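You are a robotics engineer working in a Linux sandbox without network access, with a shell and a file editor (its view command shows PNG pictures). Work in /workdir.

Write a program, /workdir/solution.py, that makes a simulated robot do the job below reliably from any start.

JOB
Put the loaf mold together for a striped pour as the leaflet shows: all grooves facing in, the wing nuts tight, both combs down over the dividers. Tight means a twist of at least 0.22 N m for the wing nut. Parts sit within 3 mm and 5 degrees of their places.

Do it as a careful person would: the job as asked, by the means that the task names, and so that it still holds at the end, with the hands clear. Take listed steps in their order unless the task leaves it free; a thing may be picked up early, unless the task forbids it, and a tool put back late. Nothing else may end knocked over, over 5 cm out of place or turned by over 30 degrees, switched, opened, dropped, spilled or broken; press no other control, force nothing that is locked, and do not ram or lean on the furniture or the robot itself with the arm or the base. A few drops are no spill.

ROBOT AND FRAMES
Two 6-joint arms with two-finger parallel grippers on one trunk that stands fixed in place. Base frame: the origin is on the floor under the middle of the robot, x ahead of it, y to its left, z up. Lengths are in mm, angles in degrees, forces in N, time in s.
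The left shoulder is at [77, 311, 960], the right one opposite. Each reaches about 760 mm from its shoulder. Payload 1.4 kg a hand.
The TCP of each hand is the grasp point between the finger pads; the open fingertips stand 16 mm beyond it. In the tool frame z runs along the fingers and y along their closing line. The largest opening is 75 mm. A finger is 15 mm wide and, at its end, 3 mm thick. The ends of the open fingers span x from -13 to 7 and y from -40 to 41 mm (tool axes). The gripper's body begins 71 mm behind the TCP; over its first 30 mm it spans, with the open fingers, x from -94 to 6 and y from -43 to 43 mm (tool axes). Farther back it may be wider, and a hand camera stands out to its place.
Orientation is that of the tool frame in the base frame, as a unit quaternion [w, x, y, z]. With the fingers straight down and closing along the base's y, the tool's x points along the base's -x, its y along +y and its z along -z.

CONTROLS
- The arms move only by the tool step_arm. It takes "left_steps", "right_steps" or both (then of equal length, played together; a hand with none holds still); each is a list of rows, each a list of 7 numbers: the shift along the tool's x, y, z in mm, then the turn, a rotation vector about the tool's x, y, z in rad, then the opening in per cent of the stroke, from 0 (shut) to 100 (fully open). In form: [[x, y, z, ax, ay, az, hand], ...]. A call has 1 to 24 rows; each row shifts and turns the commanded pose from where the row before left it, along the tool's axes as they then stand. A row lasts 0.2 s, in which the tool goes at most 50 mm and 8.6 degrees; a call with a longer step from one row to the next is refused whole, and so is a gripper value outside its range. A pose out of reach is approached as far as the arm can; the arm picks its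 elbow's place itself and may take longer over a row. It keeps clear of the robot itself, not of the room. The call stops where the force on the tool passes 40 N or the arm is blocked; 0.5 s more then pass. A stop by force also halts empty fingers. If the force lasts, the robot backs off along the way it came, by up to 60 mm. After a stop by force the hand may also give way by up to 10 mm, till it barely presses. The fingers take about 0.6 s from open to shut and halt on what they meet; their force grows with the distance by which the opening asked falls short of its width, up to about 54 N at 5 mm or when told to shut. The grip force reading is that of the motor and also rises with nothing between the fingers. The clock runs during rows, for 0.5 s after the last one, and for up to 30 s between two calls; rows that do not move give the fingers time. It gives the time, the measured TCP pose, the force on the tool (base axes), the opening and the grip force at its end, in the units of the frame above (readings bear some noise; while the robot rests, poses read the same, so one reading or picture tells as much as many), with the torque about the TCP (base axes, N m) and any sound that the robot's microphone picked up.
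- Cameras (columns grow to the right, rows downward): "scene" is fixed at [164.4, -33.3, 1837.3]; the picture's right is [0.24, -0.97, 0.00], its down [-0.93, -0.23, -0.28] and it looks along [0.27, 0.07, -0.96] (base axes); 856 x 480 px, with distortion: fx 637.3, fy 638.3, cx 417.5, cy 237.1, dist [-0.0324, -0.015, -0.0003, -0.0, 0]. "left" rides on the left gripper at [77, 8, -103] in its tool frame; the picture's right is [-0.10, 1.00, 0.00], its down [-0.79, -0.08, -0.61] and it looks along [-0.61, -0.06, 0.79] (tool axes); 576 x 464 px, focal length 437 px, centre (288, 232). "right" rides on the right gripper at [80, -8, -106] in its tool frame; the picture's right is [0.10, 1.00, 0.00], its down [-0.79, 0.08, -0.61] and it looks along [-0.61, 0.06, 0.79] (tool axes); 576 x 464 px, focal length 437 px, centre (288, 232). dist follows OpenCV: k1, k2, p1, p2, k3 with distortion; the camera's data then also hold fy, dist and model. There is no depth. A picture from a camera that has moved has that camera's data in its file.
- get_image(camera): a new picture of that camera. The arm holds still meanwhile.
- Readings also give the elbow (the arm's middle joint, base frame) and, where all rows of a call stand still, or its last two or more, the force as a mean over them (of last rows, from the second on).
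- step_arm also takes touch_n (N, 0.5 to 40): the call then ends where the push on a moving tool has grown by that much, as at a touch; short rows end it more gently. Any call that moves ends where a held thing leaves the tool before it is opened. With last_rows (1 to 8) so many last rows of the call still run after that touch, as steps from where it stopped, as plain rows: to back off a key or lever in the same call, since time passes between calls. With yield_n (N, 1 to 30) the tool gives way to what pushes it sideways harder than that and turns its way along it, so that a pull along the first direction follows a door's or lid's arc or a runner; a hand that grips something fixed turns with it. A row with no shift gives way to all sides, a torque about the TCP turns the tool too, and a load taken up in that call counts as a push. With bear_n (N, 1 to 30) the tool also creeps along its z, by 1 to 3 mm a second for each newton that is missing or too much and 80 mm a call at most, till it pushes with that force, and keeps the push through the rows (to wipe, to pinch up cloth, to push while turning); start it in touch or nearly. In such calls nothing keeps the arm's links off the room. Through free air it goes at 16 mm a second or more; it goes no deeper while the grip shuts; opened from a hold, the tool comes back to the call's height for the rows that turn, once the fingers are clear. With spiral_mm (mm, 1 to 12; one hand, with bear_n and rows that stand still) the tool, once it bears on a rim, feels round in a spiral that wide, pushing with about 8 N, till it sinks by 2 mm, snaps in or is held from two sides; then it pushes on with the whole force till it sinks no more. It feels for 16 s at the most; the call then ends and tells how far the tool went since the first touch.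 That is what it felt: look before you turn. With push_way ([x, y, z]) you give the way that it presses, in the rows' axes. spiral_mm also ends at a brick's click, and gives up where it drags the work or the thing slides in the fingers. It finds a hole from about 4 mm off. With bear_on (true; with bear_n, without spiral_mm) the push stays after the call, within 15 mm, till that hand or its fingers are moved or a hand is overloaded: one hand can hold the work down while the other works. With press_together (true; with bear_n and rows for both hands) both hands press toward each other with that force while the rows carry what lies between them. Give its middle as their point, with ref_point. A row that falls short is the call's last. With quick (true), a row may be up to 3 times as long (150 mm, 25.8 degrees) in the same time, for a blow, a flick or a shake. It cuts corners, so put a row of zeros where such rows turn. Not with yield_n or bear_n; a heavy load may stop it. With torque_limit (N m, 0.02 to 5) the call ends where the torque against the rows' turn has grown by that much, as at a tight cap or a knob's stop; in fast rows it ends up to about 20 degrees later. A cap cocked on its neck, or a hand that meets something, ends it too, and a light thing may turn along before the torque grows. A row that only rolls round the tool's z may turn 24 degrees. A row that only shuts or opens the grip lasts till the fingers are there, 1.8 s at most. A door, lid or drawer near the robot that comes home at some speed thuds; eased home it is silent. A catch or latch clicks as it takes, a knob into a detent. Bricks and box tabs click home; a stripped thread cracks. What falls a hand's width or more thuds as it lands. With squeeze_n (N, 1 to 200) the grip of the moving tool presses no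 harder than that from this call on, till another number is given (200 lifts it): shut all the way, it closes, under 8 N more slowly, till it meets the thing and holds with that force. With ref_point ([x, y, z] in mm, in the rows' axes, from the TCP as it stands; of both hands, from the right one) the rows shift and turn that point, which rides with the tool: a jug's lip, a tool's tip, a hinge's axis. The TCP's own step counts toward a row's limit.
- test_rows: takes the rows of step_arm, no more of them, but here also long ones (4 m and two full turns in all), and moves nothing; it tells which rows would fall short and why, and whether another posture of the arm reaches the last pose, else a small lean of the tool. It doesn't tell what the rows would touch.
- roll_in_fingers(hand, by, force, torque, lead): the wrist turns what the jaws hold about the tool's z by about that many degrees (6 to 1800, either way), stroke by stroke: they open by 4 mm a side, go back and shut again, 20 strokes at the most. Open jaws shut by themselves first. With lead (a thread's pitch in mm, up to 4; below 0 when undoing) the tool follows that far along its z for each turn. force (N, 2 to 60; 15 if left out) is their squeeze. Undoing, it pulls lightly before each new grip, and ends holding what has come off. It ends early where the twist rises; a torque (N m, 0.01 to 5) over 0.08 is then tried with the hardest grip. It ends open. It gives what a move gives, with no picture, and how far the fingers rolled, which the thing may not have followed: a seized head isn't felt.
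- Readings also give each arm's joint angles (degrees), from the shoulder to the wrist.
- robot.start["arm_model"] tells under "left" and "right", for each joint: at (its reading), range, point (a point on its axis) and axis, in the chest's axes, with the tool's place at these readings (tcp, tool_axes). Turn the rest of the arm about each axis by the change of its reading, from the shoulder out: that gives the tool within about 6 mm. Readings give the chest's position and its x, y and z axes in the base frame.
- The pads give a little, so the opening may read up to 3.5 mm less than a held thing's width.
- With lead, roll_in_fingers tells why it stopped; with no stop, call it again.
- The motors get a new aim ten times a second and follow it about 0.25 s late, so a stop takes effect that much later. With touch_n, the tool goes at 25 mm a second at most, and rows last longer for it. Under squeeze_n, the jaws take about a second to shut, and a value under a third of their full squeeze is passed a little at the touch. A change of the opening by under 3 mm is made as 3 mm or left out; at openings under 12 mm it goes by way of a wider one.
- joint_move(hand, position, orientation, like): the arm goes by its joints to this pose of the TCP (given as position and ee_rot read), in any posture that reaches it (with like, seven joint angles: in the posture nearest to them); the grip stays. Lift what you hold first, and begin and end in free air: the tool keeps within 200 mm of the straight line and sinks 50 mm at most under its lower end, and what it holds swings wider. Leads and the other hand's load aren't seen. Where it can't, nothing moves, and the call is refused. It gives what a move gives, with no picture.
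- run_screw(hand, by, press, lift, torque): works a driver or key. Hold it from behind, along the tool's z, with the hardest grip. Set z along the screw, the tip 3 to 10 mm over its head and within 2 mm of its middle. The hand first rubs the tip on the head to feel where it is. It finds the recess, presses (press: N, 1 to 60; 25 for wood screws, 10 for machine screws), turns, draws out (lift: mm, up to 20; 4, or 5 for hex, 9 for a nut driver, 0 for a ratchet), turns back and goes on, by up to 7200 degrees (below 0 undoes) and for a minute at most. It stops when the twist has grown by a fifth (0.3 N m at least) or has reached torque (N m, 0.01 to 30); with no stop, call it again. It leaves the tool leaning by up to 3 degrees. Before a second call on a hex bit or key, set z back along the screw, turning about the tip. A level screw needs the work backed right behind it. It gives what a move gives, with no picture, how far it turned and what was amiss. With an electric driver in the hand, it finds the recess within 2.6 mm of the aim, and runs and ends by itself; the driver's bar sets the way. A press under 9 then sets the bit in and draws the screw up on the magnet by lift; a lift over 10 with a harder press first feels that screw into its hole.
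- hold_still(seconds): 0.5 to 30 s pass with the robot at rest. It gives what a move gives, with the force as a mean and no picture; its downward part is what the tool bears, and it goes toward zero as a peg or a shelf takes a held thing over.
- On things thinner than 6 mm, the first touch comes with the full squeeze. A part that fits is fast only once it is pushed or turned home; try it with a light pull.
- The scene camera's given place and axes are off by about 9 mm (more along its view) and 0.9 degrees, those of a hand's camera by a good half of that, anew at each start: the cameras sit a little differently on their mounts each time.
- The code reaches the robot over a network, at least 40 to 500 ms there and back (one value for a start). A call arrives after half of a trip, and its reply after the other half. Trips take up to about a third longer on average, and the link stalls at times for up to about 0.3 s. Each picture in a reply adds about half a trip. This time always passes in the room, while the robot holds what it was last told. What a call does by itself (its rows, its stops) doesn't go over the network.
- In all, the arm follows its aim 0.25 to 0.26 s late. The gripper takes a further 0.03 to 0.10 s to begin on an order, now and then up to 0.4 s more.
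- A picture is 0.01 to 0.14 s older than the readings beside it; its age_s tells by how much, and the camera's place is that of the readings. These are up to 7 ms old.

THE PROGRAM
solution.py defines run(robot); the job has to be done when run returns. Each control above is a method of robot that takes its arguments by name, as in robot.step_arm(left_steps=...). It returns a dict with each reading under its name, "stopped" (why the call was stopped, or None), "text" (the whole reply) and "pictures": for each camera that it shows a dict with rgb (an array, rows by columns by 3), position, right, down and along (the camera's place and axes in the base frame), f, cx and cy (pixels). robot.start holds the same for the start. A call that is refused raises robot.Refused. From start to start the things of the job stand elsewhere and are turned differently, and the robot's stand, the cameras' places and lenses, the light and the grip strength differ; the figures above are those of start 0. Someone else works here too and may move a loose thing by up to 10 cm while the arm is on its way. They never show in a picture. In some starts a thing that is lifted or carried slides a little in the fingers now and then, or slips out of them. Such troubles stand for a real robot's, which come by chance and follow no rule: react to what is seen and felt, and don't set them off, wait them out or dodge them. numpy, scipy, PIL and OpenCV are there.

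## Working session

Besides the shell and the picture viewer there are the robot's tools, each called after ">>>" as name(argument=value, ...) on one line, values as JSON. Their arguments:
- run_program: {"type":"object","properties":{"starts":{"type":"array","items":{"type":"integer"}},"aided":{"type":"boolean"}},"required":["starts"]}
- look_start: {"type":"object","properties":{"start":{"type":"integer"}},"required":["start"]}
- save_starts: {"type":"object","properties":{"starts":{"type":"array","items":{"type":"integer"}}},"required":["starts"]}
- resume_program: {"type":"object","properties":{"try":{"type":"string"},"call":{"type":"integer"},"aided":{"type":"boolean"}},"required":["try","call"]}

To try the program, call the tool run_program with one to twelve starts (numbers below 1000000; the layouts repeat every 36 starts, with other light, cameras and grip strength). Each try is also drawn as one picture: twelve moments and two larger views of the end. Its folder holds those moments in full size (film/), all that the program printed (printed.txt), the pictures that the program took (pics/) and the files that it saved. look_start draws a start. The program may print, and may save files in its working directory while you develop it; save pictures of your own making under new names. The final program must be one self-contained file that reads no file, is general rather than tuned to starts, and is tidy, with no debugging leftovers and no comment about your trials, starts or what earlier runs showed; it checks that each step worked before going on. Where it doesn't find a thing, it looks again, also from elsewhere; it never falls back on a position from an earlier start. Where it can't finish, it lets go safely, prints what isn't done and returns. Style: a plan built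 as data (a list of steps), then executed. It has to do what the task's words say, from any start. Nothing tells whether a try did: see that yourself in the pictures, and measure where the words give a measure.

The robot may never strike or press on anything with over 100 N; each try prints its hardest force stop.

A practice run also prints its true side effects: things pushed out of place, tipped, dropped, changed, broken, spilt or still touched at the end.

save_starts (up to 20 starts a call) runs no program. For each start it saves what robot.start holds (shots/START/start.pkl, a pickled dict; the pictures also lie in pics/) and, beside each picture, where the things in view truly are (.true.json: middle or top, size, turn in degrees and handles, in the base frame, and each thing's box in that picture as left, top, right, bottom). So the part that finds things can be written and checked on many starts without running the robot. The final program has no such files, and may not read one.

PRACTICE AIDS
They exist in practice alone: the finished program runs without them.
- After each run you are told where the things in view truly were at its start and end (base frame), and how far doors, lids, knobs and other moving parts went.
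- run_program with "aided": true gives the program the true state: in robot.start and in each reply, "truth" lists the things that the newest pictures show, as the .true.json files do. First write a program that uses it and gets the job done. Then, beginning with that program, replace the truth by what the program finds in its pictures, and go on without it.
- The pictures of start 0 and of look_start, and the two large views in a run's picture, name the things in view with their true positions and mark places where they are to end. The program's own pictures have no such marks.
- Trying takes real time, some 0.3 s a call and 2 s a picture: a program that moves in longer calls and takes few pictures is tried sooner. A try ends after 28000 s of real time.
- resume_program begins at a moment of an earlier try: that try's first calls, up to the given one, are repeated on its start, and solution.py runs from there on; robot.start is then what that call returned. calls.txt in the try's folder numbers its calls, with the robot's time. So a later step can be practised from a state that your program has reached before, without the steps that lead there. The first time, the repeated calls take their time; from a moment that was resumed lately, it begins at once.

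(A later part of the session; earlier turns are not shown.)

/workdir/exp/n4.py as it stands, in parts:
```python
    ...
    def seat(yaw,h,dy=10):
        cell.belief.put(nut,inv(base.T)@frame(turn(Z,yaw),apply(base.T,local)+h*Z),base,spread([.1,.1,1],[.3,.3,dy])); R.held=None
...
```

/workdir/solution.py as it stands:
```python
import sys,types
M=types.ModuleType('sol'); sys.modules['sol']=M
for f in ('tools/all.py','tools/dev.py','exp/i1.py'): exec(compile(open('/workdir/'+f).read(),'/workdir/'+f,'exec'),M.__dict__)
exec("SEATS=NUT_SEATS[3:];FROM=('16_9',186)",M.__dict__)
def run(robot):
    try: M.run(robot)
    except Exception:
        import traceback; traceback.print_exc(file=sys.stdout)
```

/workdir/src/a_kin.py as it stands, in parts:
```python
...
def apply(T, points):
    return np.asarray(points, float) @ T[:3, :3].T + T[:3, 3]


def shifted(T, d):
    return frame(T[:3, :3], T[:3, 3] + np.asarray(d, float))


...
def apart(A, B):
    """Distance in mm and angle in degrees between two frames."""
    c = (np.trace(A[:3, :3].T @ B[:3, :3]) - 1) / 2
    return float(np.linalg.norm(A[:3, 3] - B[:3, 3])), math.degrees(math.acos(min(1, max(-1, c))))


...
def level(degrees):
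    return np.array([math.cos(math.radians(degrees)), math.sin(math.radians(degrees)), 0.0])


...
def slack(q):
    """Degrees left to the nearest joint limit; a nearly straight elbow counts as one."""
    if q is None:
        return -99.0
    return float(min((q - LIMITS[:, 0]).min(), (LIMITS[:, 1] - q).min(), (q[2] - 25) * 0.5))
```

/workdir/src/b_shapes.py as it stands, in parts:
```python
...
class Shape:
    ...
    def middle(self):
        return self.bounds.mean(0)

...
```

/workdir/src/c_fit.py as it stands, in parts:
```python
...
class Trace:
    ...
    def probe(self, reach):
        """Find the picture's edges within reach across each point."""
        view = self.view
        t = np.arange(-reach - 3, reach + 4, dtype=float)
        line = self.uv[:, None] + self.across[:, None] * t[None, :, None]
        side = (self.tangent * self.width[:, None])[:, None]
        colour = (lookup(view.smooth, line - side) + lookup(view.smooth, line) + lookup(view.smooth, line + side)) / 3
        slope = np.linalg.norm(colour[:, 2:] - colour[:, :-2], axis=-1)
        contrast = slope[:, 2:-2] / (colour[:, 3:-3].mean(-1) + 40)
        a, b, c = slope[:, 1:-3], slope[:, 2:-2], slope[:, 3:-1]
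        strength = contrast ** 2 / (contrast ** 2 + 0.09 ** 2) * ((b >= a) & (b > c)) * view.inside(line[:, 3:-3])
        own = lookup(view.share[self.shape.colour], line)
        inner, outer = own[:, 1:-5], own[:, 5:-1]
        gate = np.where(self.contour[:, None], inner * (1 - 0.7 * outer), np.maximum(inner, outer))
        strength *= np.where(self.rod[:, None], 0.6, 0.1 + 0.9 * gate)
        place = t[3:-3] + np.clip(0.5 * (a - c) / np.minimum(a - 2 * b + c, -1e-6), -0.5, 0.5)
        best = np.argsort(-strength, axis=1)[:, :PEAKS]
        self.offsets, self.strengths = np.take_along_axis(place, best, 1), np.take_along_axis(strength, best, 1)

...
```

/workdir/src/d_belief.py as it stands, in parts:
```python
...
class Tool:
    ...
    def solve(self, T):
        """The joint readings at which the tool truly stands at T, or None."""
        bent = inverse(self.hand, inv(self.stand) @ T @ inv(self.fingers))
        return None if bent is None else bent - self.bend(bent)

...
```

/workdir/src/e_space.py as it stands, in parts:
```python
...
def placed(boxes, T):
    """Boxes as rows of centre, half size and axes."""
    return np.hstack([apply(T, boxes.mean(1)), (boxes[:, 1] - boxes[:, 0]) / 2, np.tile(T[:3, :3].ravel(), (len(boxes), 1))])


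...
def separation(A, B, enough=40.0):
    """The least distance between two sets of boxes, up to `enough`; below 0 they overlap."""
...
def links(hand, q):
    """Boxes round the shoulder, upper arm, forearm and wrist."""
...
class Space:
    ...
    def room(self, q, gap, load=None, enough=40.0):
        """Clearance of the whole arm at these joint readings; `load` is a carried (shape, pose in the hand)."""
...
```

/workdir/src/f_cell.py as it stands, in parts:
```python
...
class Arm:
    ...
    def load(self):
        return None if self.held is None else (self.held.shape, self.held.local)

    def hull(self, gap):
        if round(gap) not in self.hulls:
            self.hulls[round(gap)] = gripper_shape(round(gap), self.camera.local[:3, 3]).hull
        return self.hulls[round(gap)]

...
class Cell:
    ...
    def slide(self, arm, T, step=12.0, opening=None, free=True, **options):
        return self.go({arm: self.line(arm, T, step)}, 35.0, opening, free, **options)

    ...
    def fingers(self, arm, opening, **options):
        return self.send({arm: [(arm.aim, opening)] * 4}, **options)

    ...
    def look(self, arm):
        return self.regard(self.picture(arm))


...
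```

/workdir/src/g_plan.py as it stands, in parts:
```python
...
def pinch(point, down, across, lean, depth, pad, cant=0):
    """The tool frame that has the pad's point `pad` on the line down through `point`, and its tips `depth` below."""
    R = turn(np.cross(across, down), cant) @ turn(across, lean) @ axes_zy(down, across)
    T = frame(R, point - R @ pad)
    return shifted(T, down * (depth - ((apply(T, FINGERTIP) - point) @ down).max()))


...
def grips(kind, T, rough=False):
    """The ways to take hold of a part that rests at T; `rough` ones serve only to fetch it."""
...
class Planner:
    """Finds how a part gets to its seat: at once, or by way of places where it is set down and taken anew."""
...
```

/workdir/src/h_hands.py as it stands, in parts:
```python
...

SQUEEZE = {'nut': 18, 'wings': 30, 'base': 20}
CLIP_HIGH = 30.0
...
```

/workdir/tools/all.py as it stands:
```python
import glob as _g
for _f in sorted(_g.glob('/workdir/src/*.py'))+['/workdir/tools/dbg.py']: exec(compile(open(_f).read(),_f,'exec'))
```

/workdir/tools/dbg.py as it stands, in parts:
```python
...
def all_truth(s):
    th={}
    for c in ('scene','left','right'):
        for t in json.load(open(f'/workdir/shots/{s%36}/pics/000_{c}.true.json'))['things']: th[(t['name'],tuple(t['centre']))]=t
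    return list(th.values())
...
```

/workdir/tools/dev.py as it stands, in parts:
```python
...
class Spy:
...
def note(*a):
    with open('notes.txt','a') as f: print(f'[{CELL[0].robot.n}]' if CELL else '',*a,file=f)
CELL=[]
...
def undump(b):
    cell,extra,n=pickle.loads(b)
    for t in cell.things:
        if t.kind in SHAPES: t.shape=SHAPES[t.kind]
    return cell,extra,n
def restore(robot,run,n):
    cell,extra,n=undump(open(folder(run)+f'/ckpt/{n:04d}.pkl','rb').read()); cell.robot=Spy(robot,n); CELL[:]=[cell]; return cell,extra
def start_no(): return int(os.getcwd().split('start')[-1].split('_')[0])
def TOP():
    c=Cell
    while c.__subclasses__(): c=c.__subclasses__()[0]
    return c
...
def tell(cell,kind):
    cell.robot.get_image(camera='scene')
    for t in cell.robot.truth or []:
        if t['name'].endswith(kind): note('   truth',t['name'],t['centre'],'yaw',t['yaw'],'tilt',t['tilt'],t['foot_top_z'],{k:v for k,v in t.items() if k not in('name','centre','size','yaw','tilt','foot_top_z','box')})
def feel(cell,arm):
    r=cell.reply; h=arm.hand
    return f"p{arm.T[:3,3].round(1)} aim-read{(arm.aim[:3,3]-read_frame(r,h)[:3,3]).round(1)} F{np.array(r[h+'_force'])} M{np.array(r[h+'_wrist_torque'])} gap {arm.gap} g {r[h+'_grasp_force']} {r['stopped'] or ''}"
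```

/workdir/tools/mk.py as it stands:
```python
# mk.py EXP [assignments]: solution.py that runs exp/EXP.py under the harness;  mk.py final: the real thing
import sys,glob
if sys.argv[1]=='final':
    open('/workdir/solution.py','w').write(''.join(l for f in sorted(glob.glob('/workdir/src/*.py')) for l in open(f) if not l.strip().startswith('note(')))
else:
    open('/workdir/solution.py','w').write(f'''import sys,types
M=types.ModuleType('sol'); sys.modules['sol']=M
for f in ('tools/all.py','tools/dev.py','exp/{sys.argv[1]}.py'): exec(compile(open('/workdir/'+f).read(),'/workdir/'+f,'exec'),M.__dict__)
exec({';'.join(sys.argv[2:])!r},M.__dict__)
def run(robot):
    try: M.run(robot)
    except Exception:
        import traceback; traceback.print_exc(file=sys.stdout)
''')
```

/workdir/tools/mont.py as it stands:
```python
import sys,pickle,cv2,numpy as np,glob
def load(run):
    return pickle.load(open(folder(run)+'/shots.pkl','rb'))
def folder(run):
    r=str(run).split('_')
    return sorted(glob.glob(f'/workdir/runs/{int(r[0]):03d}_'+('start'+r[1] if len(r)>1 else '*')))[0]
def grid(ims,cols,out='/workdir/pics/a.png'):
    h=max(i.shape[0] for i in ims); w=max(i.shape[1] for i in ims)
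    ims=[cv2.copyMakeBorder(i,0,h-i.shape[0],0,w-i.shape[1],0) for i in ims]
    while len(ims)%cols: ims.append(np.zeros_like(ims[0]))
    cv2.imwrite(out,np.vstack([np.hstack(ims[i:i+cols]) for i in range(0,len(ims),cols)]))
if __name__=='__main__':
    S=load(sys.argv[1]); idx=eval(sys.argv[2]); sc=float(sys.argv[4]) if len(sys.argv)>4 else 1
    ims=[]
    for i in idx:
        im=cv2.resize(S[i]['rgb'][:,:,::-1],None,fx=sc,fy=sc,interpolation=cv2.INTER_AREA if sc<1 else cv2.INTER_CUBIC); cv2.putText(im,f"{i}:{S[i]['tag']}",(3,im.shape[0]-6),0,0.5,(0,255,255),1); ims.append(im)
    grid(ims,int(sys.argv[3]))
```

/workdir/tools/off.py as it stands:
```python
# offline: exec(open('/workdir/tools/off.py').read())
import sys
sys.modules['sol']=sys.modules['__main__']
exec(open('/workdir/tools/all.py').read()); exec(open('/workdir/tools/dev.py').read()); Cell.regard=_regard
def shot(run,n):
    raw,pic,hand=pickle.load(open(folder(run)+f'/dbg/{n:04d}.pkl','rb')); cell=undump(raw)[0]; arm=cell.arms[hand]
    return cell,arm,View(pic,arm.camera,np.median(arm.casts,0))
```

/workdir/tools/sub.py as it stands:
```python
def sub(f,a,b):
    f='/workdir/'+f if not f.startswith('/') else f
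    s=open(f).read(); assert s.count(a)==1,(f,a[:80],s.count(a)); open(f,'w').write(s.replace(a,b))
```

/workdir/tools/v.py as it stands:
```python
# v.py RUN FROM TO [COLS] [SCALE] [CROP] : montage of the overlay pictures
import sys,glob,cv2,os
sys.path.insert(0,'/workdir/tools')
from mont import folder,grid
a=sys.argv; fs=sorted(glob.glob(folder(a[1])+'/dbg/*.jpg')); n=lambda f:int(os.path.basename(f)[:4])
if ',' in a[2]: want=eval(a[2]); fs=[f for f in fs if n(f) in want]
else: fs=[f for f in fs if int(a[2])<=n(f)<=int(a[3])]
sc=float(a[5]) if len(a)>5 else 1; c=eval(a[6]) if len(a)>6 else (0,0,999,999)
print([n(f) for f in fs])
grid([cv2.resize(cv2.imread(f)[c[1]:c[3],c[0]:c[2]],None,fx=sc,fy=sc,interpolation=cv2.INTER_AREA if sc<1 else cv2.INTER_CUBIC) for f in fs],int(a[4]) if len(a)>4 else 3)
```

>>> resume_program(try="016_start9", call=186, aided=true)

```text
start 9: the program ran to its end; ended at 279 s after 12 calls; force stops 0; side effects: none; picture: runs/018_start9/film.png
truly, at the start (base frame, mm): mold base middle [427.0, 71.0, 789.0], turned -88.0 degrees; long wall middle [373.0, 574.0, 780.0], turned 33.0 degrees; grooved end plate middle [444.0, 359.0, 783.0], turned -89.0 degrees; long wall middle [346.0, 402.0, 783.0], turned 0.0 degrees; grooved end plate middle [314.0, 357.0, 783.0], turned -89.0 degrees; divider middle [406.0, -113.0, 790.0], turned 0.0 degrees; divider middle [406.0, -153.0, 790.0], turned 0.0 degrees; divider middle [406.0, -193.0, 790.0], turned 0.0 degrees; spacer comb middle [421.0, -250.0, 767.0], turned -90.0 degrees; spacer comb middle [421.0, -295.0, 767.0], turned -90.0 degrees; wing nut middle [216.0, -364.0, 747.0], turned -169.0 degrees; wing nut middle [197.0, -148.0, 747.0], turned 80.0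 degrees; wing nut middle [315.0, -248.0, 755.0], turned -172.0 degrees; wing nut middle [213.0, 7.0, 747.0], turned 124.0 degrees; mold divider board middle [381.0, -210.0, 754.0], turned -90.0 degrees; mold wall board middle [379.0, 403.0, 750.0], turned -89.0 degrees
truly, at the end (base frame, mm): mold base middle [427.0, 71.0, 789.0], turned -88.0 degrees; long wall middle [367.0, 68.0, 796.0], turned 92.0 degrees; grooved end plate middle [431.0, -37.0, 796.0], turned -88.0 degrees; long wall middle [489.0, 72.0, 796.0], turned -88.0 degrees; grooved end plate middle [424.0, 177.0, 796.0], turned 92.0 degrees; divider middle [406.0, -113.0, 790.0], turned 0.0 degrees; divider middle [406.0, -153.0, 790.0], turned 0.0 degrees; divider middle [406.0, -193.0, 790.0], turned 0.0 degrees; spacer comb middle [421.0, -250.0, 767.0], turned -90.0 degrees; spacer comb middle [421.0, -295.0, 767.0], turned -90.0 degrees; wing nut middle [197.0, -148.0, 747.0], turned 80.0 degrees; wing nut middle [251.0, 60.0, 749.0], turned 127.0 degrees; wing nut middle [213.0, 7.0, 747.0], turned 124.0 degrees; mold divider board middle [381.0, -210.0, 754.0], turned -90.0 degrees; mold wall board middle [379.0, 403.0, 750.0], turned -89.0 degrees; loaf mold leaflet middle [660.0, 152.0, 873.0], turned -95.0 degrees
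Traceback (most recent call last):
  File "/workdir/src/h_hands.py", line 177, in carry
    self.reach(arm, T @ inv(thing.local), None, [pose @ inv(thing.local) for pose in onward])
    ~~~~~~~~~~^^^^^^^^^^^^^^^^^^^^^^^^^^^^^^^^^^^^^^^^^^^^^^^^^^^^^^^^^^^^^^^^^^^^^^^^^^^^^^^
  File "/workdir/src/h_hands.py", line 38, in reach
    self.travel(arm, goals[0], opening, without)
    ~~~~~~~~~~~^^^^^^^^^^^^^^^^^^^^^^^^^^^^^^^^^
  File "/workdir/src/f_cell.py", line 174, in travel
    raise Trouble(f'the {arm.hand} arm stopped: {stopped}')
sol.Trouble: the right arm stopped: stopped in row 14 (right hand): the held thing left the tool; the commanded pose is now the measured one

During handling of the above exception, another exception occurred:

Traceback (most recent call last):
  File "solution.py", line 6, in run
    try: M.run(robot)
         ~~~~~^^^^^^^
  File "/workdir/exp/i1.py", line 30, in run
    fit(cell,seat); ckpt(cell)
    ~~~^^^^^^^^^^^
  File "/workdir/exp/i1.py", line 14, in fit
    cell.take(m); cell.put_down(m)
                  ~~~~~~~~~~~~~^^^
  File "/workdir/src/h_hands.py", line 197, in put_down
    self.carry(arm, move.grip, shifted(move.pose, LIFT * Z), [move.pose])
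    ~~~~~~~~~~^^^^^^^^^^^^^^^^^^^^^^^^^^^^^^^^^^^^^^^^^^^^^^^^^^^^^^^^^^^
  File "/workdir/src/h_hands.py", line 179, in carry
    self.check_grip(arm, grip.width)
    ~~~~~~~~~~~~~~~^^^^^^^^^^^^^^^^^
  File "/workdir/src/h_hands.py", line 136, in check_grip
    raise Lost(thing)
sol.Lost: lost sight of a nut
```

```bash
cd /workdir; cat runs/018_start9/notes.txt | sed -e 's/p\[.*aim-read//' | cut -c1-170
```

```text
[186] TAKE nut right [ 315.16 -247.11  755.94] lean 36 cost 13.7
[192]    follow nut 0.54 False
[192]    follow nut 0.57 False
[193]    at grip [-1.36  0.5  -1.19 -0.18  0.04 -0.1 ]
[194]    shut [0.4 0.  0. ] F[ 0.1  0.2 -0.3] M[-0.01  0.03 -0.01] gap 27.6 g 16.9 
[195]    lifted [2.4 0.5 1.7] F[ 0.4 -1.  -0.2] M[ 0.   -0.01 -0.01] gap 27.6 g 16.6 
[196]    follow nut 0.51 False
[196]    follow nut 0.69 [-4.68 -1.09  1.15  1.68  4.41  6.49]
[196]    in hand [-1.88 -2.85  2.76  1.8   4.17  6.35]
[196] PUT nut [293.45  -9.6  747.5 ]
```

```bash
cd /workdir && python tools/v.py 18 0 999 2 2 "(100,30,480,290)"; cat runs/018_start9/looks.txt;  grep -E "^#|^t:|right_position|right_force|finger_gap|stopped|sound|hear" runs/018_start9/replies.txt | grep -v left_ | tail -22 | cut -c1-150
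```

```text
[188, 190, 192, 196]
188 wing nut 4 div7:0.96/169/3 com8:0.92/169/1 div6:0.99/104/1 div5:0.97/92/1 wal3:0.81/76/10 pla2:0.73/52/5 boa15:0.95/40/0 boa14:0.97/50/1 nut13:0.68/35/6 nut12:0.93/45/6 com9:1.00/41/0 pla4:0.85/19/0 wal1:0.96/18/0 bas0:0.91/9/0
190 wing nut 4 com8:0.88/131/6 nut12:0.70/82/3 com9:0.68/73/3 div7:0.96/49/3 boa14:1.00/64/3 div6:0.96/28/1 wal3:0.81/20/7 nut13:0.64/24/1 div5:0.96/20/1 boa15:0.89/12/1
192 wing nut 4 com8:0.96/72/6 com9:0.47/71/1! nut12:0.53/84/1! boa14:1.00/66/4 nut13:0.80/18/3 div7:1.00/14/1
196 wing nut 4 div7:0.97/172/1 com8:0.93/166/0 div6:1.00/97/0 div5:0.99/78/2 wal3:0.83/57/1 com9:1.00/59/1 nut12:0.51/73/11! boa15:0.96/39/1 pla2:0.65/41/2 boa14:0.98/58/0 nut13:0.62/35/0 bas0:0.80/11/0
stopped in row 2 (right hand): the force on the tool changed by as much as was asked; the commanded pose now lies on the row's line, as far along as t
#194 step_arm {'right_steps': 6, 'squeeze_n': 18}
t: 268.1
right_position: [308.6, -250.4, 764.3]
right_force: [0.1, 0.2, -0.3]
right_finger_gap: 27.6
#195 step_arm {'right_steps': 9}
t: 270.6
right_position: [306.6, -251.1, 836.2]
right_force: [0.4, -1.0, -0.2]
right_finger_gap: 27.6
t: 275.0
right_position: [306.7, -251.0, 836.3]
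right_force: [0.0, 0.9, -0.5]
right_finger_gap: 27.6
#198 step_arm {'right_steps': 16}
t: 278.7
right_position: [290.0, -0.8, 856.8]
right_force: [0.8, 0.9, 0.6]
right_finger_gap: 12.9
heard: thud
stopped in row 14 (right hand): the held thing left the tool; the commanded pose is now the measured one
```

View /workdir/pics/a.png

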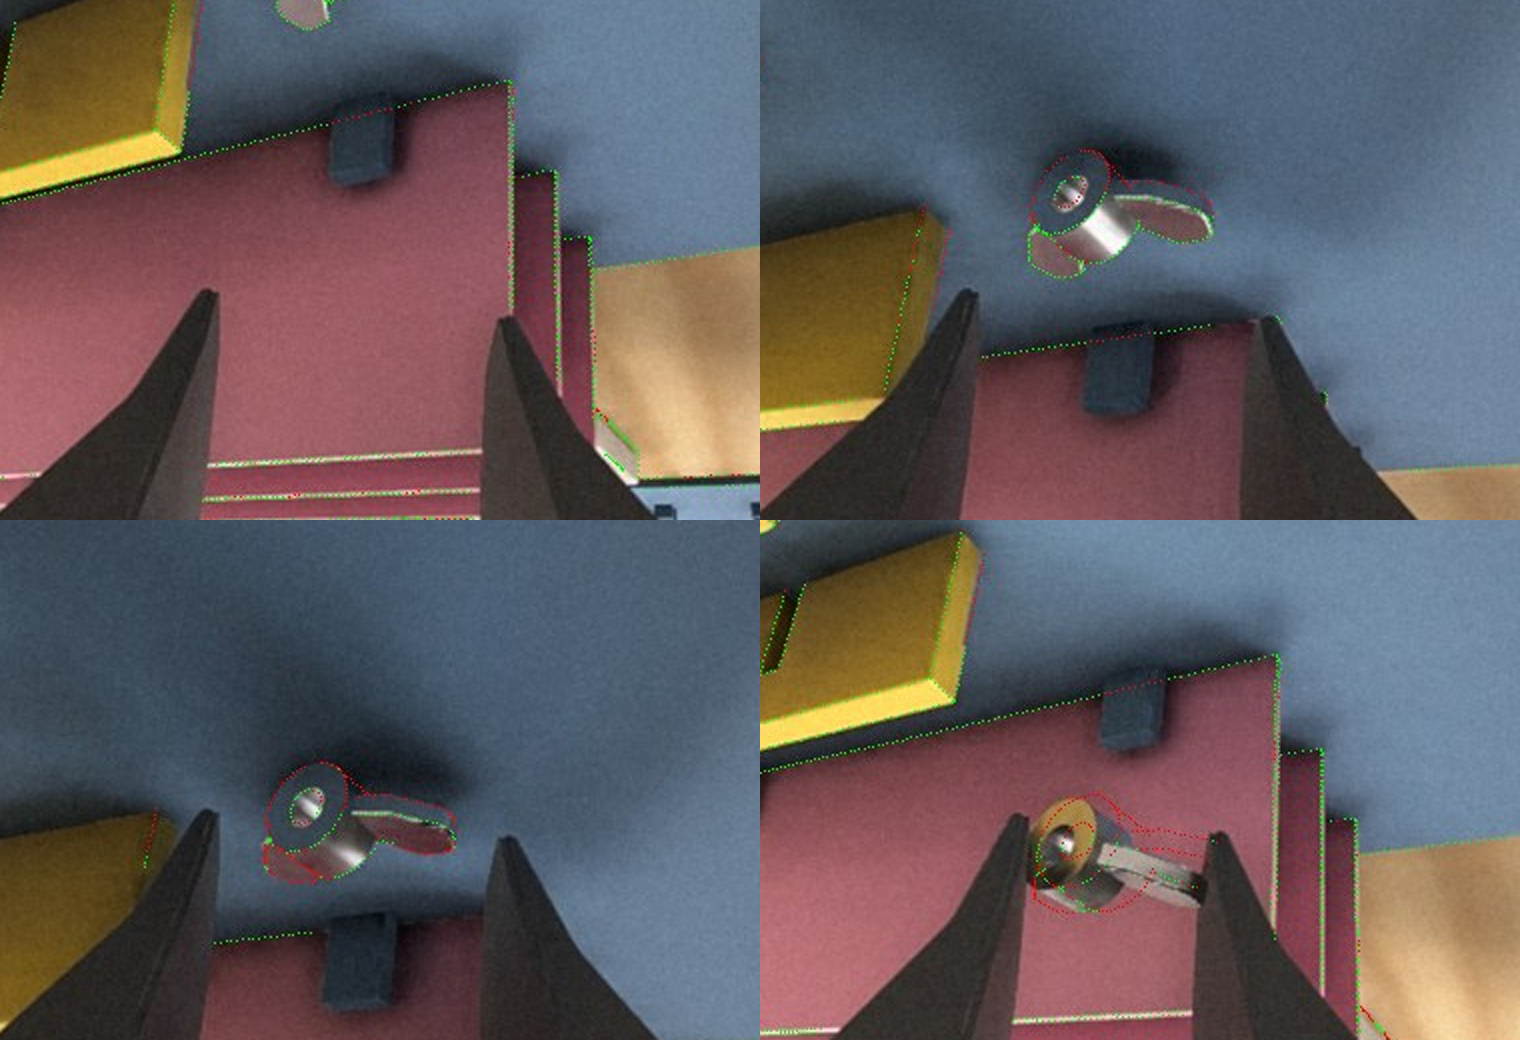

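```bash
cd /workdir && python - <<'E'
exec(open('/workdir/tools/sub.py').read())
sub('src/c_fit.py',"strength *= np.where(self.rod[:, None], 0.6, 0.1 + 0.9 * gate)","strength *= np.where(self.rod[:, None], 0.6, 0.45 + 0.4 * gate if self.shape.colour == 'metal' else 0.1 + 0.9 * gate)")
sub('src/h_hands.py',"'nut': 18,","'nut': 28,")
E
python tools/mk.py i1 "SEATS=NUT_SEATS[3:];FROM=('16_17',180)"
```

```text
(no output)
```

>>> resume_program(try="016_start17", call=180, aided=true)

```text
start 17: the program ran to its end; ended at 266 s after 26 calls; force stops 0; side effects: none; picture: runs/019_start17/film.png
truly, at the start (base frame, mm): mold base middle [413.0, -24.0, 789.0], turned -96.0 degrees; long wall middle [482.0, 480.0, 775.0], turned 152.0 degrees; grooved end plate middle [444.0, 220.0, 783.0], turned -94.0 degrees; long wall middle [384.0, 297.0, 783.0], turned -4.0 degrees; grooved end plate middle [314.0, 228.0, 783.0], turned -94.0 degrees; divider middle [401.0, -213.0, 790.0], turned 1.0 degrees; divider middle [401.0, -253.0, 790.0], turned 1.0 degrees; divider middle [402.0, -293.0, 790.0], turned 1.0 degrees; spacer comb middle [417.0, -349.0, 767.0], turned -89.0 degrees; spacer comb middle [418.0, -394.0, 767.0], turned -89.0 degrees; wing nut middle [190.0, -269.0, 747.0], turned -93.0 degrees; wing nut middle [233.0, 24.0, 747.0], turned -138.0 degrees; wing nut middle [196.0, -114.0, 747.0], turned 142.0 degrees; wing nut middle [309.0, -427.0, 755.0], turned -89.0 degrees; mold divider board middle [377.0, -310.0, 754.0], turned -89.0 degrees; mold wall board middle [382.0, 269.0, 750.0], turned -94.0 degrees
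truly, at the end (base frame, mm): mold base middle [413.0, -24.0, 789.0], turned -96.0 degrees; long wall middle [353.0, -19.0, 796.0], turned 84.0 degrees; grooved end plate middle [403.0, -131.0, 796.0], turned -96.0 degrees; long wall middle [474.0, -32.0, 796.0], turned -96.0 degrees; grooved end plate middle [425.0, 81.0, 796.0], turned 84.0 degrees; divider middle [401.0, -213.0, 790.0], turned 1.0 degrees; divider middle [401.0, -253.0, 790.0], turned 1.0 degrees; divider middle [402.0, -293.0, 790.0], turned 1.0 degrees; spacer comb middle [417.0, -349.0, 767.0], turned -89.0 degrees; spacer comb middle [418.0, -394.0, 767.0], turned -89.0 degrees; wing nut middle [190.0, -269.0, 747.0], turned -93.0 degrees; wing nut middle [233.0, 24.0, 747.0], turned -138.0 degrees; wing nut middle [196.0, -114.0, 747.0], turned 142.0 degrees; wing nut middle [365.0, -459.0, 747.0], turned -108.0 degrees; mold divider board middle [377.0, -310.0, 754.0], turned -89.0 degrees; loaf mold leaflet middle [653.0, -43.0, 873.0], turned -90.0 degrees
Traceback (most recent call last):
  File "solution.py", line 6, in run
    try: M.run(robot)
         ~~~~~^^^^^^^
  File "/workdir/exp/i1.py", line 30, in run
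    fit(cell,seat); ckpt(cell)
    ~~~^^^^^^^^^^^
  File "/workdir/exp/i1.py", line 14, in fit
    cell.take(m); cell.put_down(m)
    ~~~~~~~~~^^^
  File "/workdir/src/h_hands.py", line 164, in take
    raise Trouble(f'missed the grip on a {thing.kind}')
sol.Trouble: missed the grip on a nut
```

```bash
cd /workdir; cat runs/019_start17/notes.txt | sed -e 's/p\[.*aim-read//' | cut -c1-150
```

```text
[180] TAKE nut right [ 309.8  -426.54  755.29] lean 0 cost 13.5
[187]    at grip [-1.37 -0.17 -2.08 -0.01 -0.18 -0.05]
[188]    shut [-0.6 -1.1 -2.8] F[-0.1  0.6  2.1] M[ 0.03 -0.03  0.01] gap 27.7 g 26.1 
[189]    lifted [ 0.6 -0.9  2.6] F[ 0.9 -0.5 -0.9] M[ 0.01  0.   -0.02] gap 27.7 g 25.6 
[190]    follow nut 0.52 False
[190]    follow nut 0.88 [-3.27  0.21 -0.87 -0.66  0.15 15.03]
[190]    in hand [-1.53 -1.88  2.11 -0.94  0.18 15.33]
[190] PUT nut [ 361.08 -475.67  747.5 ]
[194]    down [-0.63  4.52  0.26 -0.18  0.08 -0.37] [-1.3 -0.4 -8.9] F[-0.3  0.1  3.1] M[-0.04 -0.01 -0.01] gap 27.7 g 26.3 
[198] TAKE nut right [ 349.84 -477.    746.76] lean 16 cost 14.6
[203]    at grip [ 0.39 -0.05 -2.6   0.51 -0.09 -0.03]
[204]    shut [-0.2 -1.7 -5.3] F[-2.3 -0.2  4.6] M[ 0.    0.01 -0.03] gap 0.0 g 24.5 
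```

```bash
cd /workdir && python tools/v.py 19 0 999 4 0.8; cat > /tmp/a.py <<'E'
exec(open('/workdir/tools/off.py').read())
cell,_,n=undump(open(folder('16_17')+'/ckpt/0180.pkl','rb').read())
print(cell.table.near,cell.table.right)
for th in cell.all('nut'):
    p=Planner(cell,th); print(th.middle,th.T[:3,2],[(m.arm.hand[0],round(-m.grip.local[2,2],2),round(m.cost,1)) for m in p.takes])
    for g in grips('nut',th.T):
        T=th.T@g.local; a=cell.arms['right']; q=a.tool.solve(T)
        if slack(q)>-15: print('  ',round(-g.local[2,2],2),round(slack(q)),round(p.spaces[a].room(q,48)),end=';')
    print()
E
python /tmp/a.py
```

```text
[182, 184, 186, 190, 192, 198, 200, 202]
177.5 -612.5
[ 187.69 -270.39  746.68] [-0.99  0.11 -0.02] []
   0.57 -14 -79;   0.51 -11 -85;   0.45 -7 -80;   0.38 -4 -72;   0.32 0 -64;   0.25 3 -62;   0.18 7 -65;   0.11 11 -57;   0.05 14 -50;   -0.02 18 -12;   -0.09 22 -39;   -0.16 26 -35;   -0.23 29 -32;   -0.3 33 -29;   0.25 -14 -68;   -0.36 37 -27;   -0.43 41 -22;   -0.49 44 -24;   -0.55 41 -33;   0.51 -13 -101;   -0.61 37 -38;   0.57 -9 -108;   -0.66 33 -40;   0.62 -6 -98;   -0.71 29 -48;   0.68 -1 -106;
[233.37  24.88 748.6 ] [-0.65  0.75 -0.14] []
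   0.59 -12 -56;   -0.79 36 -29;   0.53 -9 -58;   -0.74 38 -27;   0.47 -6 -55;   -0.69 39 -24;   0.41 -3 -51;   -0.64 41 -21;   0.34 0 -46;   -0.59 43 -16;   0.28 3 -49;   -0.53 43 -14;   0.21 5 -49;   -0.47 43 -18;   0.14 7 -44;   -0.41 42 -22;   0.07 9 -39;   -0.34 41 -26;   0.0 11 -33;   -0.27 40 -29;   -0.07 13 -27;   -0.21 39 -31;   -0.14 15 -13;   -0.14 38 -12;   -0.21 17 -15;   -0.07 37 -40;   -0.27 19 -10;   0.0 35 -43;   -0.34 21 -4;   0.07 34 -42;   -0.41 22 -7;   0.14 32 -50;   -0.47 24 -11;   0.21 31 -58;   -0.53 26 -14;   0.28 29 -66;   -0.59 27 -17;   0.34 26 -75;   -0.64 29 -21;   0.41 22 -84;   -0.69 31 -29;   0.47 18 -92;   -0.74 32 -37;   0.53 13 -97;   -0.79 34 -46;   0.59 8 -89;
[ 194.93 -114.83  747.02] [0.59 0.8  0.1 ] []
   -0.62 -2 -66;   -0.56 2 -73;   -0.51 6 -80;   -0.44 9 -76;   -0.38 14 -72;   -0.32 18 -67;   -0.25 22 -61;   -0.18 26 -56;   -0.11 30 -51;   -0.04 35 -46;   0.03 39 -40;   0.1 43 -12;   0.17 48 -30;   0.24 49 -25;   0.3 47 -20;   0.37 42 -15;   0.43 37 -9;   0.49 32 -3;   0.55 27 2;   0.61 22 0;   0.66 18 -6;   0.71 13 -14;   0.76 8 -22;
[ 309.8  -426.54  755.29] [-1.    0.01 -0.01] []
   0.69 13 -8;   0.63 16 -8;   0.58 20 -8;   0.52 23 -8;   0.46 27 -8;   0.39 30 -1;   0.33 34 2;   0.26 38 4;   0.2 42 2;   0.13 46 0;   0.06 50 -2;   -0.01 48 -4;   -0.08 45 -6;   -0.15 43 -9;   -0.22 41 -10;   -0.29 36 -12;   -0.35 31 -13;   -0.42 26 -13;   -0.48 21 -13;   -0.54 16 -21;   -0.6 10 -21;   -0.65 5 -21;   -0.7 0 -21;
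```

View /workdir/pics/a.png

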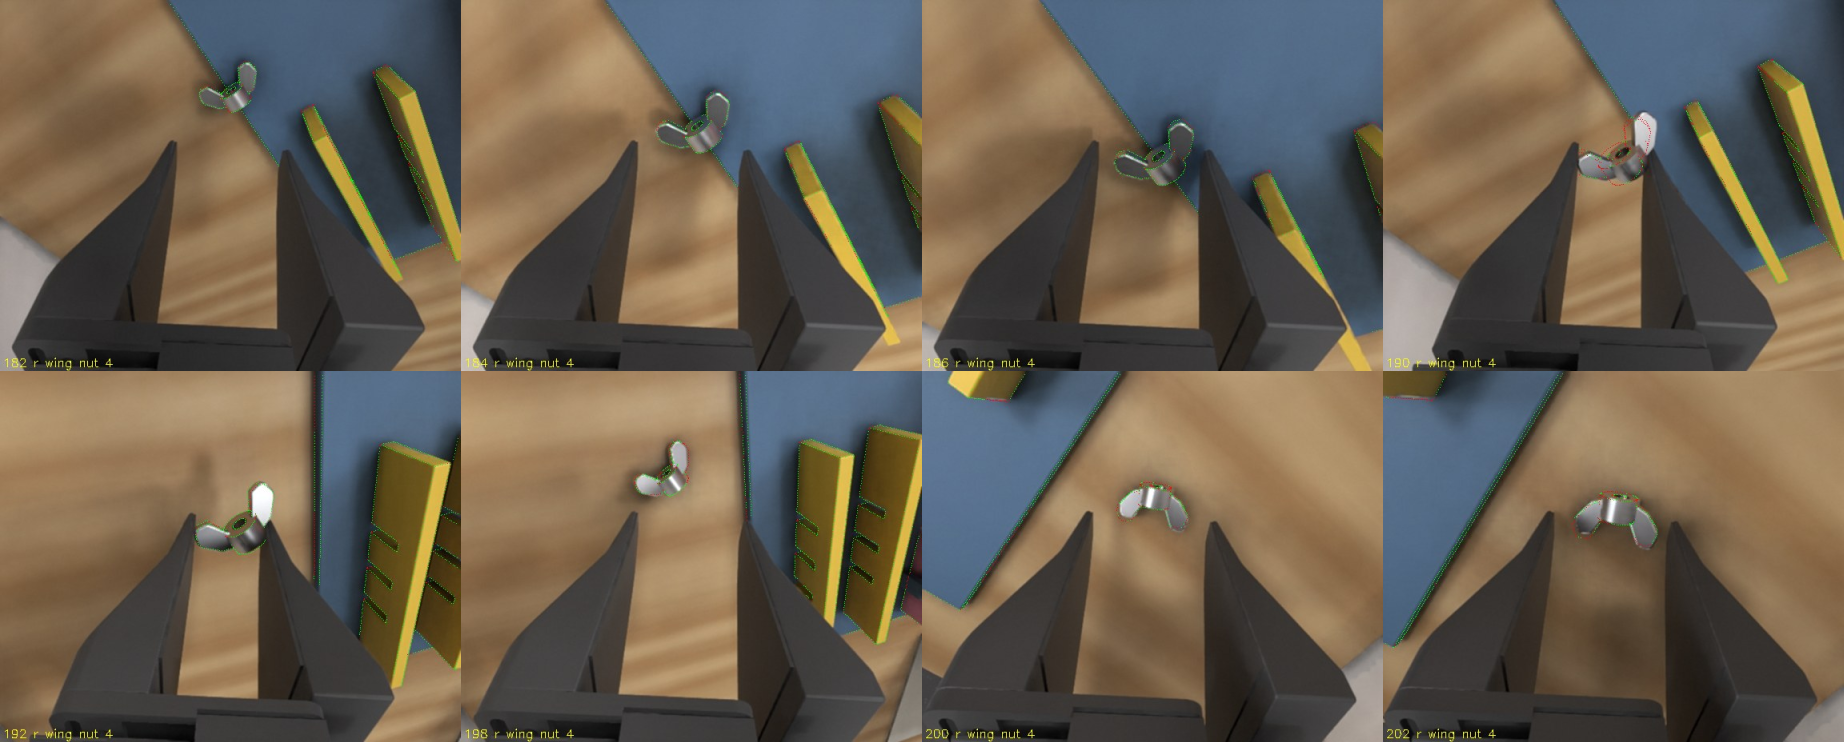

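```bash
cd /workdir && cat > /tmp/a.py <<'E'
exec(open('/workdir/tools/off.py').read())
cell,_,n=undump(open(folder('16_17')+'/ckpt/0180.pkl','rb').read())
S=placed(STAND,np.eye(4))
for P in ([188,-270,747.5],[195,-115,747.5],[233,25,747.5],[205,-440,747.5]):
  print(P)
  for a in cell.arms.values():
    out=[]
    for h in range(0,360,15):
        best=None
        for lean in range(-44,45,4):
          for cant in (-10,0,10):
            T=pinch(np.array(P),-Z,level(h),lean,7,[.8,0,9],cant); q=a.tool.solve(T)
            if slack(q)<3: continue
            H=placed(a.hull(42),T); L=links(a.hand,q)
            r=(separation(H[:18],S),separation(H[18:20],S),separation(H[20:],S),separation(L[2:],S),separation(H,L[:2])+10)
            if best is None or min(r)>min(best[2]): best=(lean,cant,r)
        if best and min(best[2])>-12: out.append(f'{h}:{best[0]}/{best[1]}{np.round(best[2]).astype(int)}')
    print('  ',a.hand,' '.join(out))
E
python /tmp/a.py; python - <<'E'
exec(open('/workdir/tools/all.py').read())
for s in range(36):
    n=[t for t in all_truth(s) if t['name']=='wing nut']
    print(s,[(int(t['centre'][0]),int(t['centre'][1])) for t in n if t['centre'][0]<260],end='; ')
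E
```

```text
[188, -270, 747.5]
   left 0:-24/0[-10 -10   4 -12  50] 120:44/10[34 31  0 29 50]
   right 0:-24/0[-10 -10  -5  -5  33] 15:44/10[-3 -5 22 10 50] 30:44/10[ 9  9 23 40 50] 45:44/10[20 24 24 40 50] 60:44/10[31 39 25 40 50] 75:44/10[40 40 26 40 50] 90:44/-10[40 40 26 40 50] 105:44/-10[40 40 30 40 50] 120:44/-10[31 39 34 40 50] 135:44/-10[20 24 37 40 50] 150:44/-10[ 9  9 39 40 50] 165:44/-10[-3 -5 36  8 50] 180:-4/0[-10 -10   4  -9  37]
[195, -115, 747.5]
   left 0:0/10[-7 -8 32 -5 50] 15:8/10[-6 -6 18 -6 50] 30:12/10[ 0  0  6 11 50] 45:16/10[10 10 -4 29 50] 60:24/10[25 28 -1 40 50] 75:32/10[39 40 10 40 50] 90:44/10[40 40 35 40 50] 105:44/-10[40 40 34 40 50] 120:44/-10[36 40 33 40 50] 135:44/-10[26 31 31 40 50] 255:0/0[-10 -10  18  -6  50] 270:0/0[-10 -10  22  -5  50] 285:-44/10[-6  3 40 38 50] 300:-44/10[-10  -2  40  38  50] 315:0/0[-10 -10  11  -5  50] 330:-44/10[-9 -5 40 16 50] 345:-44/10[-5 -4 40 -3 50]
   right 0:24/10[ -8 -11  24  -7  50] 15:44/10[ 4  2 29 23 50] 30:44/10[15 16 30 40 50] 45:44/10[26 31 31 40 50] 60:44/10[36 40 32 40 50] 75:44/10[40 40 33 40 50] 90:44/-10[40 40 33 40 50] 105:44/-10[40 40 37 40 50] 120:44/-10[36 40 40 40 50] 135:44/-10[26 31 40 40 50] 150:44/-10[15 16 40 40 50] 165:44/-10[ 4  2 40 21 50] 180:0/-10[-7 -8 32 -5 50] 195:-44/-10[-5 -4 40 18 50] 210:-44/-10[-9 -5 40 31 50] 225:-44/-10[-11  -5  40  40  50]
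[233, 25, 747.5]
   left 0:-24/10[30 28 40 20 50] 15:32/10[37 38 40 34 50] 30:16/10[40 40 40 40 50] 45:20/10[40 40 40 40 50] 60:28/10[40 40 40 40 50] 75:32/0[40 40 40 40 50] 90:32/-10[40 40 40 40 50] 105:32/-10[40 40 40 40 50] 120:32/-10[40 40 40 40 50] 135:28/-10[40 40 40 40 50] 150:24/-10[40 40 40 40 50] 270:0/0[-10 -10  40  -8  50] 285:-36/10[18 26 40 40 50] 300:-44/10[28 36 40 40 50] 315:-44/10[27 33 40 40 50] 330:-44/10[29 33 40 40 50] 345:-44/10[33 34 40 34 50]
   right 30:24/10[40 40 40 40 50] 45:32/10[40 40 40 40 50] 60:32/10[40 40 40 40 50] 75:32/10[40 40 40 40 50] 90:32/-10[40 40 40 40 50] 105:32/-10[40 40 40 40 50] 120:28/-10[40 40 40 40 50] 135:24/-10[40 40 40 40 50] 150:16/-10[40 40 40 40 50] 165:20/-10[35 35 40 40 50] 180:0/-10[31 30 40 37 50] 195:-44/-10[33 34 40 40 50] 210:-44/-10[29 33 40 40 50] 225:-44/-10[27 33 40 40 50] 240:-44/-10[28 36 40 40 50] 255:-32/-10[11 18 40 40 50] 270:0/0[-10 -10  40 -11  50]
[205, -440, 747.5]
   left 
   right 0:40/10[40 40 40 40 50] 15:40/10[40 40 40 40 50] 30:40/10[40 40 40 40 50] 45:44/-10[40 40 40 40 50] 60:40/-10[40 40 40 40 50] 75:36/-10[40 40 40 40 50] 90:32/-10[40 40 40 40 50] 105:20/-10[40 40 40 40 50] 120:36/-10[40 40 40 40 50] 135:44/-10[36 40 40 40 50] 150:44/-10[23 26 40 40 50] 165:44/-10[13 12 40 39 50] 180:4/-10[ 2  1 40  4 50] 285:-8/10[-1 -2 40  8 50] 300:44/10[12 12 37 40 50] 315:44/10[22 27 40 40 50] 330:44/10[33 40 40 40 50] 345:40/10[40 40 40 40 50]
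0 []; 1 []; 2 [(230, -41)]; 3 []; 4 []; 5 []; 6 []; 7 []; 8 [(205, -440), (215, -221)]; 9 [(216, -364), (197, -148), (213, 7)]; 10 []; 11 []; 12 [(257, -172)]; 13 []; 14 []; 15 []; 16 []; 17 [(190, -269), (233, 24), (196, -114)]; 18 []; 19 []; 20 [(223, -322)]; 21 []; 22 [(249, -245)]; 23 []; 24 [(225, 111), (256, 56)]; 25 [(226, -382), (218, -467)]; 26 []; 27 []; 28 []; 29 [(230, -428)]; 30 [(241, -212)]; 31 []; 32 []; 33 []; 34 [(242, -257), (250, -126)]; 35 []; 
```

```bash
cd /workdir && python - <<'E'
exec(open('/workdir/tools/sub.py').read())
sub('tools/dev.py',"""    cell,extra,n=undump(open(folder(run)+f'/ckpt/{n:04d}.pkl','rb').read()); cell.robot=Spy(robot,n); CELL[:]=[cell]; return cell,extra""",
"""    f=folder(run)+f'/ckpt/{n:04d}.pkl'
    cell,extra,n=undump(open(f,'rb').read() if os.path.exists(f) else pickle.load(open(folder(run)+f'/dbg/{n:04d}.pkl','rb'))[0])
    cell.robot=Spy(robot,n); CELL[:]=[cell]; cell.__class__=TOP()
    for t in cell.things:
        if t.seat: t.seat=next(s for s in WALL_SEATS+PLATE_SEATS+NUT_SEATS+DIVIDER_SEATS+COMB_SEATS if s.name==t.seat.name)
    return cell,extra""")
E
cat > exp/n6.py <<'E'
def run(robot):
    cell,_=restore(robot,19,202); R=cell.arms['right']; nut=min(cell.all('nut'),key=lambda t:t.middle[1])
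    cell.look(R); note(nut.middle,nut.T); tell(cell,'nut')
    g=min(grips('nut',nut.T,True),key=lambda g:np.dot(apart(shifted(nut.T@g.local,8*Z),R.T),[1,2])); note(g.width,g.cost,dT(nut.T@g.local,R.T),R.T)
    for h in (4,2,0):
        cell.slide(R,shifted(nut.T@g.local,h*Z),free=False); cell.look(R); note(dT(nut.T@g.local,R.T),feel(cell,R),apply(R.T,FINGERTIP+[0,24,0])[:,2],apply(R.T,FINGERTIP-[0,24,0])[:,2])
    for o in (42,38,34,30,20):
        cell.fingers(R,o,squeeze_n=15); cell.look(R); note(feel(cell,R))
E
python tools/mk.py n6
```

```text
(no output)
```

>>> resume_program(try="019_start17", call=22, aided=true)

```text
start 17: the program ran to its end; ended at 54 s after 19 calls; force stops 0; side effects: mo wall is still touched; picture: runs/020_start17/film.png
truly, at the start (base frame, mm): mold base middle [413.0, -24.0, 789.0], turned -96.0 degrees; long wall middle [482.0, 480.0, 775.0], turned 152.0 degrees; grooved end plate middle [444.0, 220.0, 783.0], turned -94.0 degrees; long wall middle [384.0, 297.0, 783.0], turned -4.0 degrees; grooved end plate middle [314.0, 228.0, 783.0], turned -94.0 degrees; divider middle [401.0, -213.0, 790.0], turned 1.0 degrees; divider middle [401.0, -253.0, 790.0], turned 1.0 degrees; divider middle [402.0, -293.0, 790.0], turned 1.0 degrees; spacer comb middle [417.0, -349.0, 767.0], turned -89.0 degrees; spacer comb middle [418.0, -394.0, 767.0], turned -89.0 degrees; wing nut middle [190.0, -269.0, 747.0], turned -93.0 degrees; wing nut middle [233.0, 24.0, 747.0], turned -138.0 degrees; wing nut middle [196.0, -114.0, 747.0], turned 142.0 degrees; wing nut middle [309.0, -427.0, 755.0], turned -89.0 degrees; mold divider board middle [377.0, -310.0, 754.0], turned -89.0 degrees; mold wall board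 middle [382.0, 269.0, 750.0], turned -94.0 degrees
truly, at the end (base frame, mm): mold base middle [413.0, -24.0, 789.0], turned -96.0 degrees; long wall middle [350.0, -18.0, 888.0], turned 84.0 degrees; grooved end plate middle [444.0, 220.0, 783.0], turned -94.0 degrees; long wall middle [384.0, 297.0, 783.0], turned -4.0 degrees; grooved end plate middle [314.0, 228.0, 783.0], turned -94.0 degrees; divider middle [401.0, -213.0, 790.0], turned 1.0 degrees; divider middle [401.0, -253.0, 790.0], turned 1.0 degrees; divider middle [402.0, -293.0, 790.0], turned 1.0 degrees; spacer comb middle [417.0, -349.0, 767.0], turned -89.0 degrees; spacer comb middle [418.0, -394.0, 767.0], turned -89.0 degrees; wing nut middle [190.0, -269.0, 747.0], turned -93.0 degrees; wing nut middle [233.0, 24.0, 747.0], turned -138.0 degrees; wing nut middle [196.0, -114.0, 747.0], turned 142.0 degrees; wing nut middle [309.0, -427.0, 755.0], turned -89.0 degrees; mold divider board middle [377.0, -310.0, 754.0], turned -89.0 degrees; loaf mold leaflet middle [653.0, -43.0, 873.0], turned -90.0 degrees
```

```bash
cd /workdir; head -3 runs/019_start17/calls.txt; tail -6 runs/019_start17/calls.txt; cat runs/020_start17/notes.txt | cut -c1-250; python tools/v.py 20 0 999 4 1.6 "(150,60,430,260)"
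```

```text
1 0.2 s get_image
2 0.6 s get_image
3 3.4 s step_arm
201 257.0 s step_arm
202 257.1 s get_image
203 258.2 s step_arm
204 261.9 s step_arm
205 264.3 s step_arm
206 265.6 s step_arm
[203] [ 349.89 -476.79  746.94] [[   0.52   -0.04   -0.86  358.1 ]
 [  -0.85    0.04   -0.52 -471.82]
 [   0.06    1.     -0.01  747.02]
 [   0.      0.      0.      1.  ]]
[204]    truth wing nut [190.0, -269.0, 747.0] yaw -93.0 tilt 90 [740.0, 755.0] {}
[204]    truth wing nut [233.0, 24.0, 747.0] yaw -138.0 tilt 90 [740.0, 755.0] {}
[204]    truth wing nut [196.0, -114.0, 747.0] yaw 142.0 tilt 90 [740.0, 755.0] {}
[204]    truth wing nut [309.0, -427.0, 755.0] yaw -89.0 tilt 90 [748.0, 763.0] {}
[204] 35.0 0.20897959183673467 [ 2.11 -1.11 -6.41 -0.52 -0.51 -0.27] [[   0.82    0.52    0.23  343.42]
 [   0.5    -0.85    0.13 -479.41]
 [   0.27    0.01   -0.96  760.94]
 [   0.      0.      0.      1.  ]]
[206] [  87.04 -158.69 -257.28   19.8    -6.19 -147.74] p[ 272.4 -338.2 1025.5] aim-read[  72.2 -135.4 -271.3] F[ 0.2 -1.   0.5] M[ 0.   -0.02 -0.01] gap 48.1 g 0.0  [1011.78 1011.94 1015.57] [1011.86 1012.02 1015.65]
[209] [ 91.33 -41.58 -51.71   5.07  -1.42 -36.84] p[ 385.1 -406.8  829.1] aim-read[-42.4 -70.  -76.6] F[-0.1  1.   0.5] M[0.   0.02 0.02] gap 48.1 g 0.0  [819.24 816.58 819.43] [815.48 812.83 815.68]
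[211] [ 90.9  -40.72 -51.23   4.94  -1.08 -37.24] p[ 385.3 -407.7  828.5] aim-read[-42.1 -69.2 -77.3] F[ 0.9 -0.2  0.7] M[-0.02  0.02  0.03] gap 48.1 g 0.0  [818.83 816.14 818.96] [814.81 812.11 814.94]
[213] p[ 385.1 -407.4  827.4] aim-read[-42.  -69.6 -76.3] F[ 0.   0.1 -0.2] M[ 0.   -0.02  0.01] gap 42.0 g 0.1 
[215] p[ 385.2 -407.4  827.3] aim-read[-42.2 -70.  -76.3] F[-0.8  0.  -0.4] M[0.01 0.03 0.  ] gap 39.0 g 0.0 
[217] p[ 384.5 -407.1  827.1] aim-read[-41.7 -70.5 -76.1] F[-0.9 -0.3  0.2] M[0.03 0.04 0.02] gap 33.1 g 0.2 
[219] p[ 384.6 -407.1  826.9] aim-read[-41.7 -70.5 -75.8] F[-0.7 -0.6  0.4] M[ 0.   -0.04  0.  ] gap 30.0 g 0.2 
[221] p[ 384.9 -407.4  827.3] aim-read[-41.8 -69.8 -76.2] F[-0.4  0.7 -0.6] M[-0.03  0.    0.  ] gap 20.9 g 0.0 
[203, 206, 209, 211, 213, 215, 217, 219, 221]
```

>>> resume_program(try="019_start17", call=202, aided=true)

```text
start 17: the program ran to its end; ended at 270 s after 18 calls; force stops 0; side effects: mo nut is still touched; picture: runs/021_start17/film.png
truly, at the start (base frame, mm): mold base middle [413.0, -24.0, 789.0], turned -96.0 degrees; long wall middle [482.0, 480.0, 775.0], turned 152.0 degrees; grooved end plate middle [444.0, 220.0, 783.0], turned -94.0 degrees; long wall middle [384.0, 297.0, 783.0], turned -4.0 degrees; grooved end plate middle [314.0, 228.0, 783.0], turned -94.0 degrees; divider middle [401.0, -213.0, 790.0], turned 1.0 degrees; divider middle [401.0, -253.0, 790.0], turned 1.0 degrees; divider middle [402.0, -293.0, 790.0], turned 1.0 degrees; spacer comb middle [417.0, -349.0, 767.0], turned -89.0 degrees; spacer comb middle [418.0, -394.0, 767.0], turned -89.0 degrees; wing nut middle [190.0, -269.0, 747.0], turned -93.0 degrees; wing nut middle [233.0, 24.0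, 747.0], turned -138.0 degrees; wing nut middle [196.0, -114.0, 747.0], turned 142.0 degrees; wing nut middle [309.0, -427.0, 755.0], turned -89.0 degrees; mold divider board middle [377.0, -310.0, 754.0], turned -89.0 degrees; mold wall board middle [382.0, 269.0, 750.0], turned -94.0 degrees
truly, at the end (base frame, mm): mold base middle [413.0, -24.0, 789.0], turned -96.0 degrees; long wall middle [353.0, -19.0, 796.0], turned 84.0 degrees; grooved end plate middle [403.0, -131.0, 796.0], turned -96.0 degrees; long wall middle [474.0, -32.0, 796.0], turned -96.0 degrees; grooved end plate middle [425.0, 81.0, 796.0], turned 84.0 degrees; divider middle [401.0, -213.0, 790.0], turned 1.0 degrees; divider middle [401.0, -253.0, 790.0], turned 1.0 degrees; divider middle [402.0, -293.0, 790.0], turned 1.0 degrees; spacer comb middle [417.0, -349.0, 767.0], turned -89.0 degrees; spacer comb middle [418.0, -394.0, 767.0], turned -89.0 degrees; wing nut middle [190.0, -269.0, 747.0], turned -93.0 degrees; wing nut middle [233.0, 24.0, 747.0], turned -138.0 degrees; wing nut middle [196.0, -114.0, 747.0], turned 142.0 degrees; wing nut middle [349.0, -476.0, 747.0], turned -64.0 degrees; mold divider board middle [377.0, -310.0, 754.0], turned -89.0 degrees; loaf mold leaflet middle [653.0, -43.0, 873.0], turned -90.0 degrees
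```

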